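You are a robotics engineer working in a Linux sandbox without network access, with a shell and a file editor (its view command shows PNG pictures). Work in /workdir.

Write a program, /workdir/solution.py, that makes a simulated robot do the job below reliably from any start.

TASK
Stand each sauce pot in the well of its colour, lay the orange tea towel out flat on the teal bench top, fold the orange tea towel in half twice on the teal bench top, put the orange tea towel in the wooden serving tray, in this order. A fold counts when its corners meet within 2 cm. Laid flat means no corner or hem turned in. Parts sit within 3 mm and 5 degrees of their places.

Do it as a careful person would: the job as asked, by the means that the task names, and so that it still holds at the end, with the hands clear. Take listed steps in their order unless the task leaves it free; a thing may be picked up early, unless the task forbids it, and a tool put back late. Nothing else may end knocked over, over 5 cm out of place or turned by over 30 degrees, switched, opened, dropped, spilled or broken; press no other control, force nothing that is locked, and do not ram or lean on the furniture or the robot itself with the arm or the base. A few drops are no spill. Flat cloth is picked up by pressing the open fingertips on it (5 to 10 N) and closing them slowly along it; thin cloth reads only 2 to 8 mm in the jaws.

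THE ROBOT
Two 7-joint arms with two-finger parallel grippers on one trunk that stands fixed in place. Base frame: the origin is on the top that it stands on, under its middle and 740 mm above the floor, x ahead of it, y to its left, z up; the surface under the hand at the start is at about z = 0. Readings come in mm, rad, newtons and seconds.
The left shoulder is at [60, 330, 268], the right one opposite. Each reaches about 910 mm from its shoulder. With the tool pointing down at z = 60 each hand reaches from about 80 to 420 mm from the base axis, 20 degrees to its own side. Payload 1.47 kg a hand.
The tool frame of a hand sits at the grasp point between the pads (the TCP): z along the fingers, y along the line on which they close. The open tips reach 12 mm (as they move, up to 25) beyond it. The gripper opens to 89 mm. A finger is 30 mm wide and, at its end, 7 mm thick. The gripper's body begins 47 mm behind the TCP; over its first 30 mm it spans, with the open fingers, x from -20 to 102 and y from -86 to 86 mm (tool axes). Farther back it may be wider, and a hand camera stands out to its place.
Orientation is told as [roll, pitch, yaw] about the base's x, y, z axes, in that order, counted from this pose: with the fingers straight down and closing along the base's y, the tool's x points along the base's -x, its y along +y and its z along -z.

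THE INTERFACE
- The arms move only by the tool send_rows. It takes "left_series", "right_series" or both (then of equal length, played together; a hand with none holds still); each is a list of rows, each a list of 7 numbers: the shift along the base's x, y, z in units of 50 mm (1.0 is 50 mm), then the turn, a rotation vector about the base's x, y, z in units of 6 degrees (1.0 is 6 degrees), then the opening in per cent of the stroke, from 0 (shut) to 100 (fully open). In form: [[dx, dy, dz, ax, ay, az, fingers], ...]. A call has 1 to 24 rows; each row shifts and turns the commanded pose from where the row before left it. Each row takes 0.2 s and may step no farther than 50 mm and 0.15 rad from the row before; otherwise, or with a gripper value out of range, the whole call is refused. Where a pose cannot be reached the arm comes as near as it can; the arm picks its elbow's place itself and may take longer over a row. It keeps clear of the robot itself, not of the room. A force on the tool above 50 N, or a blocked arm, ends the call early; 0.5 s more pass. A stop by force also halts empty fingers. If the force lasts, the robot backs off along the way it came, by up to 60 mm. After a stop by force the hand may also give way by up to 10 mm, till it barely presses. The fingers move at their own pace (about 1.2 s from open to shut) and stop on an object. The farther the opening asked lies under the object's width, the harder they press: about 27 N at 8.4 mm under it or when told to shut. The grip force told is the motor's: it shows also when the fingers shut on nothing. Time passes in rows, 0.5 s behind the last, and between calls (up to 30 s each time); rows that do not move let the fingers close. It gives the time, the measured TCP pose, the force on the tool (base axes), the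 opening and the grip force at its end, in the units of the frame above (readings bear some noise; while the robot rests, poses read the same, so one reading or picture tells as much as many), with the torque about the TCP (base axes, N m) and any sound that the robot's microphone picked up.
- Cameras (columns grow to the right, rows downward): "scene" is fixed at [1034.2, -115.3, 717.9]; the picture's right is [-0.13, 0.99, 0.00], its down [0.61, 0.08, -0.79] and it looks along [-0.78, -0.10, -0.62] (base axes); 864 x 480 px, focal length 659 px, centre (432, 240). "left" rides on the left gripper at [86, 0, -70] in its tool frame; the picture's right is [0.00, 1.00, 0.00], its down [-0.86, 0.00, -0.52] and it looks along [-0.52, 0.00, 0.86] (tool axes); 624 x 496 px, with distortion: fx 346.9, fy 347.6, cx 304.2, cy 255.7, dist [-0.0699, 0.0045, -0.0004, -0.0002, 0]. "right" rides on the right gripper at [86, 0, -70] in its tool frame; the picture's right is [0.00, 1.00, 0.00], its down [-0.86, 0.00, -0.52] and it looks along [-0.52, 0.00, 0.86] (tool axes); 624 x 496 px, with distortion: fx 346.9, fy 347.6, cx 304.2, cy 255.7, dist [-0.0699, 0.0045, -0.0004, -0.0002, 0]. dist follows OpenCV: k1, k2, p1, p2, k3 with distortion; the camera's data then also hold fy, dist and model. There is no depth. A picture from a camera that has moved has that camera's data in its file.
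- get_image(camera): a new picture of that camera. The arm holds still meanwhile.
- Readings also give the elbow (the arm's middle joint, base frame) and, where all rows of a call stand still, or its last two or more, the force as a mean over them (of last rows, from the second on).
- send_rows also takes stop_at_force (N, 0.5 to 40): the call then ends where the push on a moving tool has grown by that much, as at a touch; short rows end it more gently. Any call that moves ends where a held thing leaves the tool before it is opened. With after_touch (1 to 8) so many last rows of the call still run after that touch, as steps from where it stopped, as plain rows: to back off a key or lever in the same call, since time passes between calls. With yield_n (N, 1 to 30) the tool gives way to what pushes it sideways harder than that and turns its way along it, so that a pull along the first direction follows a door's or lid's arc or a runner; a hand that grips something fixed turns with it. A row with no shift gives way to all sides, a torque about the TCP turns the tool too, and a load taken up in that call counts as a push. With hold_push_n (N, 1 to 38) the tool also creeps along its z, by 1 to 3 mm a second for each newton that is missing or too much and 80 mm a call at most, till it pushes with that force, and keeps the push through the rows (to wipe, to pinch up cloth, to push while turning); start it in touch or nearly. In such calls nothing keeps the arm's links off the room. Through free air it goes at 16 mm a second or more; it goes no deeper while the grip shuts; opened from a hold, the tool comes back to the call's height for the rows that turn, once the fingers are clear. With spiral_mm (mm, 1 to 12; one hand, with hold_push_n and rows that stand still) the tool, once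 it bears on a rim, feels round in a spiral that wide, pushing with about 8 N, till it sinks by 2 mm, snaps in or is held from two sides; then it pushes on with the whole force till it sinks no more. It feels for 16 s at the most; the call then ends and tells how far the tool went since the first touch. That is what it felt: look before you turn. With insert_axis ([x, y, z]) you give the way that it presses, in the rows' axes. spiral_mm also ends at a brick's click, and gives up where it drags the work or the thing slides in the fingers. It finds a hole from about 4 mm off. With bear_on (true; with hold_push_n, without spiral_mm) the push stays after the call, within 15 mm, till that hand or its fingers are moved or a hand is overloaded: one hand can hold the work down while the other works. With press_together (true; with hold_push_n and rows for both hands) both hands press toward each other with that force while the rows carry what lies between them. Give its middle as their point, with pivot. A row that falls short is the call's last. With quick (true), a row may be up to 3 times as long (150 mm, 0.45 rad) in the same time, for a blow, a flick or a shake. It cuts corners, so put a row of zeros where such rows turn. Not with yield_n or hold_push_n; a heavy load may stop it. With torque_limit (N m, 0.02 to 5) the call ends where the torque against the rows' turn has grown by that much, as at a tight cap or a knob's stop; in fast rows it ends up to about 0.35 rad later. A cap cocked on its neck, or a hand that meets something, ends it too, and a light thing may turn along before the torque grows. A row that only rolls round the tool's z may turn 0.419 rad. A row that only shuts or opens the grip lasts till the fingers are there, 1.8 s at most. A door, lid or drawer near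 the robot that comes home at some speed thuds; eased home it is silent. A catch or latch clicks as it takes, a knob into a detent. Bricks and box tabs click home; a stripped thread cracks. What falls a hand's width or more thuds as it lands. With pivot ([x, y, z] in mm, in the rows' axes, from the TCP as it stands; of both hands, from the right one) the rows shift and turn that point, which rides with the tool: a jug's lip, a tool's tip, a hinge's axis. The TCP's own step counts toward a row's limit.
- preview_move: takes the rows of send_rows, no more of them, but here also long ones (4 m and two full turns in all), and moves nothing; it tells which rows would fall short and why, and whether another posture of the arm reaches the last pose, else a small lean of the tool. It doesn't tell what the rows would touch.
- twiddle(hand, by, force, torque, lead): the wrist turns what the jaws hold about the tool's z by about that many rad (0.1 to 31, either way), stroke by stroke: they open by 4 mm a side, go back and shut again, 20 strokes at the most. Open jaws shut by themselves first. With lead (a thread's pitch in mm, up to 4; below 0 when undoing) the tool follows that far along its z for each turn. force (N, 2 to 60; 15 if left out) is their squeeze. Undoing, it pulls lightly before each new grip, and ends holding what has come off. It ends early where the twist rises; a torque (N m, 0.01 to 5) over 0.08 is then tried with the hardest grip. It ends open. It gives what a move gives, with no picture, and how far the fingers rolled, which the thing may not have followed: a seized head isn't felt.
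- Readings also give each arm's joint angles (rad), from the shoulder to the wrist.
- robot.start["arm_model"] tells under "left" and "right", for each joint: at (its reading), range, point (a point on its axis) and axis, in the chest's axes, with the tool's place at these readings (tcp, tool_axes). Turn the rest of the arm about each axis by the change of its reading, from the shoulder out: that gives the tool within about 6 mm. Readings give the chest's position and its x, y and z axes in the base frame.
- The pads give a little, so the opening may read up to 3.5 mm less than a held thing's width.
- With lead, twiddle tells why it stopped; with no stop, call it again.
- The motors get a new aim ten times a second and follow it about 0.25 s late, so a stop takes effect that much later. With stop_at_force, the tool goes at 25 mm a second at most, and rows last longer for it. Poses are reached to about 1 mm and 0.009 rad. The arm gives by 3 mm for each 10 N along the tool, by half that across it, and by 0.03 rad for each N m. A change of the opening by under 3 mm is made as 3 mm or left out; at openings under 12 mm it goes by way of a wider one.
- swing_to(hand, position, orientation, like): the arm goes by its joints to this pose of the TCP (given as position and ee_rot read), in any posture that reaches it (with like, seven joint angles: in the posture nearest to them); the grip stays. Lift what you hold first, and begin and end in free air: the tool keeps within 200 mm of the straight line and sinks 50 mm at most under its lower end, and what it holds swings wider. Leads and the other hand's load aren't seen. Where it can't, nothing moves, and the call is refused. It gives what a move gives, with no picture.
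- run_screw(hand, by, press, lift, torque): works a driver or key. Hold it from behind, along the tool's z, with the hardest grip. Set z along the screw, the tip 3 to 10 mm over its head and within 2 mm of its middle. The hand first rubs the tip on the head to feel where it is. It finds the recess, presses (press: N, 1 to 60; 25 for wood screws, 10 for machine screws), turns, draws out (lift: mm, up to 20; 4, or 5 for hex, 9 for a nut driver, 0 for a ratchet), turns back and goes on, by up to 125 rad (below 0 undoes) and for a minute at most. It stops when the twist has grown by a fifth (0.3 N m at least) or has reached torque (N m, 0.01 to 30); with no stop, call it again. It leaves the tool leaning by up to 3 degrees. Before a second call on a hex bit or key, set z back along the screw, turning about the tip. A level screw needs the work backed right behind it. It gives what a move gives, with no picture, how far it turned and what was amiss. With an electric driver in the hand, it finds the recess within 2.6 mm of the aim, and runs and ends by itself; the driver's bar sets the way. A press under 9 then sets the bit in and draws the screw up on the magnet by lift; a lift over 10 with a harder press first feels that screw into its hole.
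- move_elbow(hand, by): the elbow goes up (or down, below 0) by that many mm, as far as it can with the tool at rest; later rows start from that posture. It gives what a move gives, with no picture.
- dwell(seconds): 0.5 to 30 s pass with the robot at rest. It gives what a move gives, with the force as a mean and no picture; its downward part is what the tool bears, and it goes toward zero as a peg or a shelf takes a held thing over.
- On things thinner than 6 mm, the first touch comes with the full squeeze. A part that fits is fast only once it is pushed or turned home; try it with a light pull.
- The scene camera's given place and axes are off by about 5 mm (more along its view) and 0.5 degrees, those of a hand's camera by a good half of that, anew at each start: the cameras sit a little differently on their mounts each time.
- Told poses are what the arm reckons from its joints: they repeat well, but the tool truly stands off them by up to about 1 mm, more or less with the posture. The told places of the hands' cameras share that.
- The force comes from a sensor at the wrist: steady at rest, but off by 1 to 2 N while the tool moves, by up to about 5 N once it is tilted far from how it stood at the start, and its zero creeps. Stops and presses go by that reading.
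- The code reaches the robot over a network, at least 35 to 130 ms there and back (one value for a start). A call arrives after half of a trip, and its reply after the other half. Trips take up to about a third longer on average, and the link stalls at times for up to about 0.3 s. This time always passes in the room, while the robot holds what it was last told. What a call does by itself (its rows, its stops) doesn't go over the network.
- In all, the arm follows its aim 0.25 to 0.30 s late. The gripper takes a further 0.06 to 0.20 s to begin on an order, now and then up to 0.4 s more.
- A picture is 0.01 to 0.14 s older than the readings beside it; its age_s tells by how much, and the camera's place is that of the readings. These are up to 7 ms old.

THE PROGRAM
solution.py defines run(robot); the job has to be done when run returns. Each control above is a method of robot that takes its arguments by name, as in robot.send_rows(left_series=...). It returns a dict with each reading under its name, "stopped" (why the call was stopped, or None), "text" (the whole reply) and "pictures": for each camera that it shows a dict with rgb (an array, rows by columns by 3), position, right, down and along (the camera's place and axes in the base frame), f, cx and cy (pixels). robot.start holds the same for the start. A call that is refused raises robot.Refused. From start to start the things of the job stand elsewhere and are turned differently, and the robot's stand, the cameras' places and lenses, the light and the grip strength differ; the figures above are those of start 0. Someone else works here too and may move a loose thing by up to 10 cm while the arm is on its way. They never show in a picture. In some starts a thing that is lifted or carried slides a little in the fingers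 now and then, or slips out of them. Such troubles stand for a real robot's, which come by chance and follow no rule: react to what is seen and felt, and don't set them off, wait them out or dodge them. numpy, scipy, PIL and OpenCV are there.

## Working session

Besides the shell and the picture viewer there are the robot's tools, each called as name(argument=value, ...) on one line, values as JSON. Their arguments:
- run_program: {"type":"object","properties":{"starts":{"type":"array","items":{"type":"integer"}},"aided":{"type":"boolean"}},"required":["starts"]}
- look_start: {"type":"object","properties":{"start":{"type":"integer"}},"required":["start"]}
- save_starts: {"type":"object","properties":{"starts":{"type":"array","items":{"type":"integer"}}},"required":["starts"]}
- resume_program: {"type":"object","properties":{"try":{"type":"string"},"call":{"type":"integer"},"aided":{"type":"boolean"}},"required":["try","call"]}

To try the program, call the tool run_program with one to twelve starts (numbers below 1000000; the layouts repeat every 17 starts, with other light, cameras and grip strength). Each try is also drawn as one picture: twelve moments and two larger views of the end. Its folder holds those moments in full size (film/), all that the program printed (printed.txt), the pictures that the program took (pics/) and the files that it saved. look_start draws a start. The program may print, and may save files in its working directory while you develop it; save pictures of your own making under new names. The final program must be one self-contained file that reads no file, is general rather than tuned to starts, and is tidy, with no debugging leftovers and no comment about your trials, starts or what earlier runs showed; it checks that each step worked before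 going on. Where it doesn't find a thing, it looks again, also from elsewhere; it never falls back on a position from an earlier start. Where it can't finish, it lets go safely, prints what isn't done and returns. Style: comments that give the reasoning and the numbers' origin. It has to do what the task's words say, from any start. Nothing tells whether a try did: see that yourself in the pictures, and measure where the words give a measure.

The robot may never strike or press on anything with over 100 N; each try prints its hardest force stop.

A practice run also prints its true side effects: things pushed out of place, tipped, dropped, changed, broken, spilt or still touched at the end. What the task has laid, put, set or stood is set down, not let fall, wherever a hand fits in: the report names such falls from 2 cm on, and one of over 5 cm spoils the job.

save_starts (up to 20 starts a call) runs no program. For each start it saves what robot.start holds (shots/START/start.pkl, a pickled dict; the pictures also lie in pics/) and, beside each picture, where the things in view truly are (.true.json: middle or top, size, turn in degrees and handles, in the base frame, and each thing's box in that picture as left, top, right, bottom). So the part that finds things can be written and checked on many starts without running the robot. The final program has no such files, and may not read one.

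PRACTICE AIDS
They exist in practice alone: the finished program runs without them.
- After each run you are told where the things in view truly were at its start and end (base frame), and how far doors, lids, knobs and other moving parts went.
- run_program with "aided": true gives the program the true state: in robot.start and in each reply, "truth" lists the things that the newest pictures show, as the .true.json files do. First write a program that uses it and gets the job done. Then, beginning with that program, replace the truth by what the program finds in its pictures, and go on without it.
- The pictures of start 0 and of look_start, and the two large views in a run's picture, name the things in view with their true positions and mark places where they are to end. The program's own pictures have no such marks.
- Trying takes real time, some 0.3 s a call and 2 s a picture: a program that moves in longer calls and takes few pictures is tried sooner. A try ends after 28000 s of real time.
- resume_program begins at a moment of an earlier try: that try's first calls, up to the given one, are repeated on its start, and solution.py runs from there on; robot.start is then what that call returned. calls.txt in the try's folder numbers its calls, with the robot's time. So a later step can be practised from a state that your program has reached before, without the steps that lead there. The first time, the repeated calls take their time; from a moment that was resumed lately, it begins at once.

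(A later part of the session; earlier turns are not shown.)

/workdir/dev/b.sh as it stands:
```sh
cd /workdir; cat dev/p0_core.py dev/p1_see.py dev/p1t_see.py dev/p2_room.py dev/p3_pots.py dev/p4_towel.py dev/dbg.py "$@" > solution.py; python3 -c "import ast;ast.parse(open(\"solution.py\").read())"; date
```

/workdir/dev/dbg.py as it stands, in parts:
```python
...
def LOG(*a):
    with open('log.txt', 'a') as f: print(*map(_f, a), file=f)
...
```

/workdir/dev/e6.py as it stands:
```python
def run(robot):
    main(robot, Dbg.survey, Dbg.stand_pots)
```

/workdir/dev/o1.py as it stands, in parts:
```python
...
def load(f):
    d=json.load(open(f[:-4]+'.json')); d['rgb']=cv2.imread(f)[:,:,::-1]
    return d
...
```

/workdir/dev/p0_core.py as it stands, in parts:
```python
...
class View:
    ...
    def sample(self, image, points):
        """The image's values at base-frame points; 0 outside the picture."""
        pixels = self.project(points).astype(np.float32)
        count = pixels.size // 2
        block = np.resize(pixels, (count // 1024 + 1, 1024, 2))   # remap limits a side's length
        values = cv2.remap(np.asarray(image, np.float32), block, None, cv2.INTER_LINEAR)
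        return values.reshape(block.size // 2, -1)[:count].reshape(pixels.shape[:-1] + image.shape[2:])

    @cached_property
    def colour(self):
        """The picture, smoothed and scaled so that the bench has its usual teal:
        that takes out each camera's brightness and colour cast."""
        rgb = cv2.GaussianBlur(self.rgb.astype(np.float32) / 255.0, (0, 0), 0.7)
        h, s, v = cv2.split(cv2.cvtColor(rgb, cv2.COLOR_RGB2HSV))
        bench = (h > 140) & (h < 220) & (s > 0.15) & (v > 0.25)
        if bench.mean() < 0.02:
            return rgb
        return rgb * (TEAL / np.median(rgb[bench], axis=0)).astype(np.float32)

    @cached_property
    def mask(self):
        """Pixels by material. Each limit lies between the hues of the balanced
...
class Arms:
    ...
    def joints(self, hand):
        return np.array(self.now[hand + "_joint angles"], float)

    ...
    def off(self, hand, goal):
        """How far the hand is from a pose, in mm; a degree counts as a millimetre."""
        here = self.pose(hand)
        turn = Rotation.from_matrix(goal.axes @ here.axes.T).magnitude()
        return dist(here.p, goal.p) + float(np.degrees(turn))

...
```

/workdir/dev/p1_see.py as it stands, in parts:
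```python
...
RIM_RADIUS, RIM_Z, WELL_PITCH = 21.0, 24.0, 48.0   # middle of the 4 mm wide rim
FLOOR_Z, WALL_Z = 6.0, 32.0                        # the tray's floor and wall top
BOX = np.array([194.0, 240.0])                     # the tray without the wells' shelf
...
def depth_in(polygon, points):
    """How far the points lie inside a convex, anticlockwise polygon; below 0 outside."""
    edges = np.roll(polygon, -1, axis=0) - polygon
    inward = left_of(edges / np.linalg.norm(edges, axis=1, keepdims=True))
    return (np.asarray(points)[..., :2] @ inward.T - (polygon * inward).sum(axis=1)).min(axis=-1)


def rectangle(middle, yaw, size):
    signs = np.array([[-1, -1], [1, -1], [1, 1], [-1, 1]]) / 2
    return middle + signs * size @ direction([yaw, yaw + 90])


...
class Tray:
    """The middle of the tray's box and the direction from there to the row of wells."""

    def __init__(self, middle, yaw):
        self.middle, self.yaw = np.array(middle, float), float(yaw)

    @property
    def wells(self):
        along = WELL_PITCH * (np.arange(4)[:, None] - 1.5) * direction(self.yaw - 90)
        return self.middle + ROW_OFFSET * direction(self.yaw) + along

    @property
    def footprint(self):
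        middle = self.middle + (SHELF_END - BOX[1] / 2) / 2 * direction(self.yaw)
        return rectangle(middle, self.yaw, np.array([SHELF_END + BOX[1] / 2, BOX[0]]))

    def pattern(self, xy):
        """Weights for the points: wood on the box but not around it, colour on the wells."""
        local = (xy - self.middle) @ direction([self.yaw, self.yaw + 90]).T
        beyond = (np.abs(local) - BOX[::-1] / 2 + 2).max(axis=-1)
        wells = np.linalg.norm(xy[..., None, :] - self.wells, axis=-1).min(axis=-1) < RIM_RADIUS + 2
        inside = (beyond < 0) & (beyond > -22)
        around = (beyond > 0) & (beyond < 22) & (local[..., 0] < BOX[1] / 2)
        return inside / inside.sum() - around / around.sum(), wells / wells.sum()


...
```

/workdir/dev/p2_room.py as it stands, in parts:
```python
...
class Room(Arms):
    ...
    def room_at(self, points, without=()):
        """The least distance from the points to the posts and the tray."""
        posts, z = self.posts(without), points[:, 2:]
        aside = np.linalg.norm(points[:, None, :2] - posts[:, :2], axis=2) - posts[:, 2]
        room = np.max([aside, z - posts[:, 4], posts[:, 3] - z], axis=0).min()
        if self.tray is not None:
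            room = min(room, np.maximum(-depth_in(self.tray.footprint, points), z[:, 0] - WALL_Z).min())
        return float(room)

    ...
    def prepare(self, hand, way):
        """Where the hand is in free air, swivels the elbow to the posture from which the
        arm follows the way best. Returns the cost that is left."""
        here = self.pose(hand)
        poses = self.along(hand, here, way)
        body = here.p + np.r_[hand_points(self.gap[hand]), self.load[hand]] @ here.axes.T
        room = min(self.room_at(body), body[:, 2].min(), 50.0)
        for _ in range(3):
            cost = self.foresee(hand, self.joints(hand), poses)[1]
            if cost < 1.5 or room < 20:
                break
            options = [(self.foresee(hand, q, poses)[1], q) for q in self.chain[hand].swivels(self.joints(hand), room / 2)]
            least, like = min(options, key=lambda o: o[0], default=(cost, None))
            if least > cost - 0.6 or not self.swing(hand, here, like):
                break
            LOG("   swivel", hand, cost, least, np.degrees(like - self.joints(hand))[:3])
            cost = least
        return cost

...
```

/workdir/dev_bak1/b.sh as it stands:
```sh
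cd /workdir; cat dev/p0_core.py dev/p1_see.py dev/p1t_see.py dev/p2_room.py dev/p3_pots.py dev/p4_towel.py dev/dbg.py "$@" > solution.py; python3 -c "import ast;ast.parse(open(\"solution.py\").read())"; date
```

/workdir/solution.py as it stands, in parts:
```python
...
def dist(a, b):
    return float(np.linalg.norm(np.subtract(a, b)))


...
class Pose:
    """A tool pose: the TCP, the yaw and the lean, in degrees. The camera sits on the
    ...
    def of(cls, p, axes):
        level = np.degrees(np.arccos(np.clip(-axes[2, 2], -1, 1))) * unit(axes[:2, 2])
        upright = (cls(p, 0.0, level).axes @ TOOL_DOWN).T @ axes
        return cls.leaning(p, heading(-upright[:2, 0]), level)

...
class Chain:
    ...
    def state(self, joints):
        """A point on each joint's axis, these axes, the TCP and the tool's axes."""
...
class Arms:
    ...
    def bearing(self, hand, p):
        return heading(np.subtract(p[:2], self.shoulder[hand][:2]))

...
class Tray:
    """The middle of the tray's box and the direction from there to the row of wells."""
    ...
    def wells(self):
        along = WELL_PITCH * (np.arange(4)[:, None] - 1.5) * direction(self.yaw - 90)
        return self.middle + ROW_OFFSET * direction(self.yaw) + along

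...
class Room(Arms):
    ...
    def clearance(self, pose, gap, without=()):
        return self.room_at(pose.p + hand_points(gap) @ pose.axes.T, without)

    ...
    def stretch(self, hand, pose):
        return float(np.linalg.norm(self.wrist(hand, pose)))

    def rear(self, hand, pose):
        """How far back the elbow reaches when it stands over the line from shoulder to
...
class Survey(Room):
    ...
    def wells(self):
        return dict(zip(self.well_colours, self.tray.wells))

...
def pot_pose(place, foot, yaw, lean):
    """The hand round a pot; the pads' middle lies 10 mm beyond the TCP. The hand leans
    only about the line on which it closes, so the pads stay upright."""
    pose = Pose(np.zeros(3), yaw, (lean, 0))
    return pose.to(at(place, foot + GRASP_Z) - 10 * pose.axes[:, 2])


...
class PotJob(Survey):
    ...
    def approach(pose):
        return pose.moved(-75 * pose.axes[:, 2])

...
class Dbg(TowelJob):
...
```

```bash
cd /workdir; python3 dev/mock.py 11 >/dev/null 2>&1; head -30 /tmp/mock/log.txt | cut -c1-170; sed -n 110,208p dev/p1_see.py
```

```text
survey 10.4 [[-132,-492],[532,-492],[544,-480],[544,780],[532,792],[-112,796],[-132,792],[-144,780],[-144,-480]] ([288,495] 176) ((386 -124 102 0 40) (386 -124 56.9 0 90)
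   swivel left 111 0.686 [0.0,-0.0,-0.0]
mount wells left 3 [0.32,-0.15,0.02,-0.02,-0.08,0.04] 0.271
   swivel right 9.59 0.642 [-0.0,-0.01,0.01]
mount pot right 3 [0.02,0.01,0.0,-0.0,0.0,0.0] 0.00347
relay red left [216,-24,56] 124 0 [216,48,56] 119 37.8
   swivel left 31.2 0.48 [-0.0,-0.01,-0.0]
take red left 1 [216,-24] [216,-24] None
lowered [0.0,0.0,-1.5] [0.0,0.0,0.0] False
relay red left [216,48,56] 119 0 [246,108,56] 130 57.3
take red left 1 [216,47] [216,48] None
lowered [0.0,0.0,-1.5] [0.0,0.0,0.0] False
relay red left [246,108,56] 130 0 [306,138,56] 142 65.1
take red left 1 [246,107] [246,108] None
   swivel left 4.19 0.0194 [0.0,0.0,-0.0]
lowered [0.0,0.0,-1.5] [0.0,0.0,0.0] False
relay red left [306,138,56] 142 0 [336,198,56] 154 74.4
take red left 1 [307,137] [306,138] None
lowered [0.0,0.0,-1.5] [0.0,0.0,0.0] False
relay red left [336,198,56] 154 0 [366,258,56] 167 82.2
take red left 1 [337,198] [336,198] None
lowered [0.0,0.0,-1.5] [0.0,0.0,0.0] False
relay red left [366,258,56] 167 0 [336,318,56] 178 90
take red left 1 [367,258] [366,258] None
lowered [0.0,0.0,-1.5] [0.0,0.0,0.0] False
relay red left [336,318,56] 178 0 [366,258,56] 167 97.8
take red left 1 [337,318] [336,318] None
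lowered [0.0,0.0,-1.5] [0.0,0.0,0.0] False
relay red left [366,258,56] 167 0 [336,318,56] 178 106
take red left 1 [367,258] [366,258] None
def rim_score(view, places):
    """A well's rim is a ring that is brighter than what lies just in and outside it."""
    bright = view.colour.max(axis=2)
    ring = direction(np.arange(0.0, 360.0, 7.5))
    inner, rim, outer = (view.sample(bright, at(places[:, None] + (RIM_RADIUS + d) * ring, RIM_Z))
                         for d in (-3.5, 0.0, 3.5))
    return np.minimum(rim - inner, rim - outer).clip(-0.03, 0.1).mean(axis=1)


def find_rims(view, tray):
    """The four rims' middles and scores (0.1 for a whole rim) near the tray's place.
    The row is fitted as a whole first, so that no rim is taken for its neighbour."""
    def row(yaw):
        spread = Tray((0, 0), yaw).wells - Tray((0, 0), yaw).wells.mean(axis=0)
        place, score = climb(lambda p: sum(rim_score(view, p + s) for s in spread),
                             tray.wells.mean(axis=0), 12.0)
        return score, place + spread

    guess = max((row(tray.yaw + d) for d in (-3, -1.5, 0, 1.5, 3)), key=lambda r: r[0])[1]
    places, scores = zip(*(climb(lambda p: rim_score(view, p), g, 2.4) for g in guess))
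    return np.array(places), np.array(scores)


def tray_from_rims(rims):
    yaw = heading((np.arange(4) - 1.5) @ rims) + 90
    return Tray(rims.mean(axis=0) - ROW_OFFSET * direction(yaw), yaw)


def rim_votes(view, rims):
    """For each rim, the share of it that shows each of the colours."""
    points = at(rims[:, None] + RIM_RADIUS * direction(np.arange(0.0, 360.0, 10.0)), RIM_Z)
    return np.array([view.sample(view.mask[c], points).mean(axis=1) for c in COLOURS]).T


def fit_mount(sightings, z, shape, guess):
    """How far a hand camera sits off its told place, from (view, places) of the same
    marks at height z, seen with the hand turned several ways. `shape` gives the marks'
    places from a few unknowns, which are returned too, as is the misfit in mm. The
    stated errors, 3 mm and 0.3 degrees, are the prior; a mark is found to 0.3 mm."""
    pixels = [(view.picture, view.project(at(places, z))) for view, places in sightings]

    def misfit(x):
        off = [(View(picture, x[:6]).on_level(u, z) - shape(x[6:])) / 0.3 for picture, u in pixels]
        return np.r_[np.ravel(off), x[:3] / 3.0, x[3:6] / 0.3]

    fit = optimize.least_squares(misfit, np.r_[np.zeros(6), guess], loss="soft_l1")
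    return fit.x[:6], fit.x[6:], 0.3 * float(np.std(fit.fun[:-6]))


def pot_outline(view, places, foot, grow):
    """Points on the outline of upright pots as this camera sees them, `grow` mm
    outside it: first 19 round the far half of the lid, then 8 down the sides."""
    away = places - view.origin[:2]
    turn = np.r_[np.linspace(-90, 90, 19), [90] * 4, [-90] * 4]
    height = np.r_[[POT_HEIGHT] * 19, [20, 30, 40, 50] * 2]
    outward = direction(np.degrees(np.arctan2(away[:, 1:], away[:, :1])) + turn)
    return at(places[:, None] + (POT_RADIUS + grow) * outward, foot + height)


def pot_score(view, colour, places, foot):
    """Near 1 where the lid and the sides have the colour and the surroundings have not."""
    lid = at(places[:, None] + np.r_[[[0, 0]], 11 * direction(np.arange(0.0, 360.0, 45.0))],
             foot + POT_HEIGHT)
    own, body = view.mask[colour], view.mask[colour] | view.mask["white"]   # white labels
    inside = view.sample(body, pot_outline(view, places, foot, -5.0)).mean(axis=1)
    outside = view.sample(own, pot_outline(view, places, foot, 5.0)).mean(axis=1)
    return np.minimum(view.sample(own, lid).mean(axis=1), inside) - outside


def find_pot(view, colour, region, foot=0.0):
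    """The best (score, place) for an upright pot among the points of `region`."""
    lid = view.sample(view.mask[colour], at(region, foot + POT_HEIGHT))
    places = region[lid > 0.5]
    if not len(places):
        return 0.0, None
    scores = pot_score(view, colour, places, foot)

    def contrast(p):
        inner, outer = (view.sample(view.colour, pot_outline(view, p, foot, g)) for g in (-0.9, 0.9))
        return np.linalg.norm(inner - outer, axis=2).clip(0, 0.35).mean(axis=1)

    best = places[scores > scores.max() - 0.02]
    best = best[np.linalg.norm(best - places[scores.argmax()], axis=1) < 10].mean(axis=0)
    return float(scores.max()), climb(contrast, best, 4.0)[0]


def pot_drop(view, place, foot):
    """How far a held pot has slid down: where the far edge of its lid and the near
    edge of its foot both show best."""
    away = direction(heading(place - view.origin[:2]) + np.linspace(-50, 50, 15))

    def edges(drop):
        contrast = 1.0
        for outward, z in ((away, foot + POT_HEIGHT - drop), (-away, foot - drop)):
            inner, outer = (view.sample(view.colour, at(place + (POT_RADIUS + g) * outward, z)) for g in (-1.5, 1.5))
            contrast *= np.linalg.norm(inner - outer, axis=1).clip(0, 0.25).mean()
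        return contrast * (1 - abs(drop) / 60)

    return max(np.arange(-4.0, 25.0, 0.5), key=edges)
```

```bash
cd /workdir; cat > /tmp/t.py <<'E'
import pickle,runpy,numpy as np
G=runpy.run_path('/workdir/solution.py'); globals().update(G)
class R: start=pickle.load(open('/workdir/shots/11/start.pkl','rb'))
j=Dbg(R); j.tray=Tray((288,495),176); print(j.tray.wells)
for w in j.tray.wells[:4]:
  for lean in (0,15,30,42,-30,-42):
    out=[]
    for tw in (-150,-60,-30,0,30,60,150):
        p=pot_pose(w,6,j.bearing('left',w)+180+tw,lean); a=j.approach(p)
        out.append('%4.0f/%4.0f/%3.0f'%(j.rear('left',p),j.rear('left',a),j.clearance(p,45)))
    print(w.round(),lean,' '.join(out))
E
python3 /tmp/t.py
```

```text
[[127.36 434.06]
 [130.71 481.94]
 [134.05 529.82]
 [137.4  577.71]]
[127. 434.] 0 -212/-211/ -8 -212/-211/-20 -212/-211/ -8 -212/-211/ -2 -212/-211/ -8 -212/-211/-20 -212/-211/ -8
[127. 434.] 15  -19/ 254/-40 -216/-232/  3 -176/-192/  3 -149/-160/  3 -129/-131/  3 -108/ -96/  3  -58/ -99/-40
[127. 434.] 30   91/-242/-44 -124/-139/  1  -95/-108/  1  -85/ -93/  1  -80/ -82/  1  -64/ -56/  1 -130/ 251/-44
[127. 434.] 42 -210/-174/-41  -41/ -47/ -6  -32/ -35/ -6  -41/ -43/ -6  -56/ -58/ -6  -59/ -56/  0  224/ 278/-41
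[127. 434.] -30  -80/ -82/  1   91/ 133/-20 -130/ 251/-44 -207/-211/-28   91/-242/-44 -301/-277/-20  -95/-108/  1
[127. 434.] -42  -56/ -58/  0   83/ 108/ -6  224/ 278/-41 -101/ 112/-48 -210/-174/-41 -196/-186/ -6  -32/ -35/  0
[131. 482.] 0 -148/-163/  7 -148/-163/  7 -148/-163/  7 -148/-163/  7 -148/-163/  7 -148/-163/  7 -148/-163/  7
[131. 482.] 15 -225/-263/-11 -139/-171/  3 -114/-137/  3 -100/-115/  3  -91/ -97/  3  -82/ -77/  3  -98/ -61/-11
[131. 482.] 30 -298/-273/-43  -80/ -99/  1  -61/ -73/  1  -60/ -67/  1  -63/ -66/  1  -59/ -53/  1   63/ 162/-43
[131. 482.] 42 -289/-273/-29  -20/ -26/ -6  -16/ -17/ -6  -31/ -32/ -6  -51/ -54/ -6  -61/ -60/  0  189/ 278/-29
[131. 482.] -30  -63/ -66/  1   31/  93/  1   63/ 162/-43   27/  64/-52 -298/-273/-43 -237/-255/  1  -61/ -73/  1
[131. 482.] -42  -51/ -54/  0   34/  87/  0  189/ 278/-29 -180/-159/-46 -289/-273/-29 -142/-175/  0  -16/ -17/  0
[134. 530.] 0 -102/-125/  7 -102/-125/  7 -102/-125/  7 -102/-125/  7 -102/-125/  7 -102/-125/  7 -102/-125/  7
[134. 530.] 15 -160/-218/  3  -92/-122/  3  -78/ -99/  3  -73/ -86/  3  -71/ -78/  3  -69/ -69/  3  -89/ -75/  3
[134. 530.] 30 -264/-290/ -3  -49/ -66/  1  -40/ -48/  1  -45/ -50/  1  -56/ -59/  1  -60/ -56/  1    1/  90/ -3
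[134. 530.] 42 -215/-297/-21   -3/  -5/ -6   -5/  -2/ -6  -25/ -24/  0  -50/ -53/  0  -65/ -67/  0   62/ 219/-21
[134. 530.] -30  -56/ -59/  1  -21/  43/  1    1/  90/ -3 -109/  -6/-32 -264/-290/ -3 -141/-215/  1  -40/ -48/  1
[134. 530.] -42  -50/ -53/  0  -18/  48/  0   62/ 219/-21 -124/-160/-33 -215/-297/-21  -87/-146/  0   -5/  -2/  0
[137. 578.] 0  -76/ -97/  7  -76/ -97/  7  -76/ -97/  7  -76/ -97/  7  -76/ -97/  7  -76/ -97/  7  -76/ -97/  7
[137. 578.] 15  -99/-161/  3  -63/ -87/  3  -57/ -73/  3  -57/ -67/  3  -60/ -67/  3  -62/ -64/  3  -74/ -76/  3
[137. 578.] 30 -103/-259/  1  -27/ -39/  1  -25/ -29/  1  -36/ -39/  1  -51/ -55/  1  -61/ -61/  1  -50/  30/  1
[137. 578.] 42  -22/-303/ -6   10/  11/ -6    3/   8/  0  -20/ -19/  0  -49/ -53/  0  -69/ -73/  0  -62/ 152/  0
[137. 578.] -30  -51/ -55/  1  -47/  -0/  1  -50/  30/  1  -83/-114/  1 -103/-259/  1  -80/-158/  1  -25/ -29/  1
[137. 578.] -42  -49/ -53/  0  -51/   7/  0  -62/ 152/  0   -9/   4/-26  -22/-303/  0  -40/-112/  0    3/   8/  0
```

```bash
cd /workdir; python3 - <<'E'
p='dev/p2_room.py'; s=open(p).read()
s=s.replace('''        if self.tray is not None:
            room = min(room, np.maximum(-depth_in(self.tray.footprint, points), z[:, 0] - WALL_Z).min())
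''','''        for outline, top in ((self.tray.footprint, RIM_Z), (self.tray.box, WALL_Z)) if self.tray else ():
            room = min(room, np.maximum(-depth_in(outline, points), z[:, 0] - top).min())
''')
open(p,'w').write(s)
p='dev/p1_see.py'; s=open(p).read()
s=s.replace('''    @property
    def wells(self):''','''    @cached_property
    def wells(self):''').replace('''    @property
    def footprint(self):''','''    @cached_property
    def box(self):
        return rectangle(self.middle, self.yaw, BOX[::-1])

    @cached_property
    def footprint(self):''')
open(p,'w').write(s)
p='dev/p2_room.py'; s=open(p).read()
s=s.replace("for outline, top in","for shape, top in").replace("-depth_in(outline, points)","-depth_in(shape, points)")
s=s.replace('''            LOG("   swivel", hand, cost, least, np.degrees(like - self.joints(hand))[:3])
''','''            LOG("   swivel", hand, cost, least, self.off(hand, here))
''')
open(p,'w').write(s)
E
sh dev/b.sh dev/e6.py; sed -i "s#/tmp/mock#/tmp/mock'+os.environ.get('M','')+'#g" dev/mock.py; grep -n "tmp/mock" dev/mock.py; export OMP_NUM_THREADS=1 OPENBLAS_NUM_THREADS=1; (M=a python3 dev/mock.py 11 1 3 4 5 6 7 8 > /tmp/ma.txt 2>&1 &  M=b python3 dev/mock.py 9 10 12 13 14 15 16 > /tmp/mb.txt 2>&1; wait); cat /tmp/ma.txt /tmp/mb.txt | cut -c1-220
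```

```text
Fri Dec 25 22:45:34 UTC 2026
101:os.makedirs('/tmp/mock'+os.environ.get('M','')+'',exist_ok=True); os.chdir('/tmp/mock'+os.environ.get('M','')+'')
103:    os.system('rm -f /tmp/mock'+os.environ.get('M','')+'/*')
11 t=134 130 swings 12 rear -144 4; done 134 14.6;  [1.0, 1.8, 1.0, 1.3]
1 t=124 109 swings 5 rear -148 4; no hover; no hover; done 124 29.7;  [2.1, 1.3, 2.0, 1.2]
3 t=132 113 swings 5 rear -137 4; done 132 44.4;  [1.4, 1.2, 0.3, 1.3]
limit 74 right [ 92. -43.  -1. 181.  -1.  57.   0.]
limit 75 right [ 92. -43.  -1. 181.  -1.  57.   0.]
4 t=131 111 swings 6 rear -142 4; done 131 58.3;  [0.9, 0.3, 0.9, 1.4]
5 t=110 107 swings 3 rear -146 4; done 110 72.5;  [1.0, 0.8, 1.3, 1.6]
6 t=112 107 swings 4 rear -143 4; done 112 88;  [1.1, 1.5, 0.7, 1.8]
7 t=142 121 swings 12 rear -154 4;    no travel 58 left [200,148,133] [328,627,380] 228 [0.0,0.0]; done 142 106;  [1.1, 1.8, 0.6, 1.6]
8 t=127 109 swings 4 rear -140 4;    no travel 31 right [96,-31,213] [107,-44,213] 261 [0.0,0.0];    no travel 31 right [96,-31,213] [113,-44,213] 286 [0.0,0.0];    no travel 34 right [115,8,208] [121,-35,213] 341 [0.0,0
9 t=100 103 swings 2 rear -135 4; done 99.8 13;  [1.6, 0.9, 1.2, 1.2]
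10 t=146 116 swings 6 rear -137 4; done 146 30.3;  [1.4, 0.5, 1.0, 1.4]
12 t=111 104 swings 4 rear -133 4; no hover; no hover; done 111 42;  [0.6, 0.4, 0.5, 0.3]
13 t=125 112 swings 7 rear -152 4; done 125 57.3;  [1.1, 1.1, 1.3, 1.6]
14 t=135 114 swings 8 rear -135 4; done 135 74.2;  [1.2, 1.0, 1.0, 1.4]
15 t=130 109 swings 6 rear -135 4; no hover; no hover; done 130 85.9;  [0.8, 0.6, 1.2, 1.0]
16 t=117 108 swings 6 rear -154 4; done 117 102;  [0.9, 1.7, 1.0, 1.2]
```

```bash
cd /workdir; cat > /tmp/t.py <<'E'
import pickle,runpy,numpy as np
G=runpy.run_path('/workdir/solution.py'); globals().update(G)
class R: start=pickle.load(open('/workdir/shots/11/start.pkl','rb'))
j=Dbg(R); c=j.chain['right']
for a in (181,175,170,165,60,50,40,30,20,10):
    q=np.radians([0,-20,0,a,0,60,0]); P,A,t,Rr=c.state(q); print(a,dist(P[5],P[0]),j.stretch('right',Pose.of(t,Rr)))
E
python3 /tmp/t.py
```

```text
181 133.94214579989585 133.98108828123898
175 164.79178234753172 164.83576325960456
170 190.75493614561344 190.79942491979338
165 216.68968878415185 216.73255246545705
60 615.3716323941869 615.2904868446833
50 630.9091680499193 630.815143759011
40 641.6816522112294 791.9223862212359
30 647.6052915476519 795.8284322295843
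20 648.6340603418873 794.0628638948763
10 644.759968752193 786.641683795244
```

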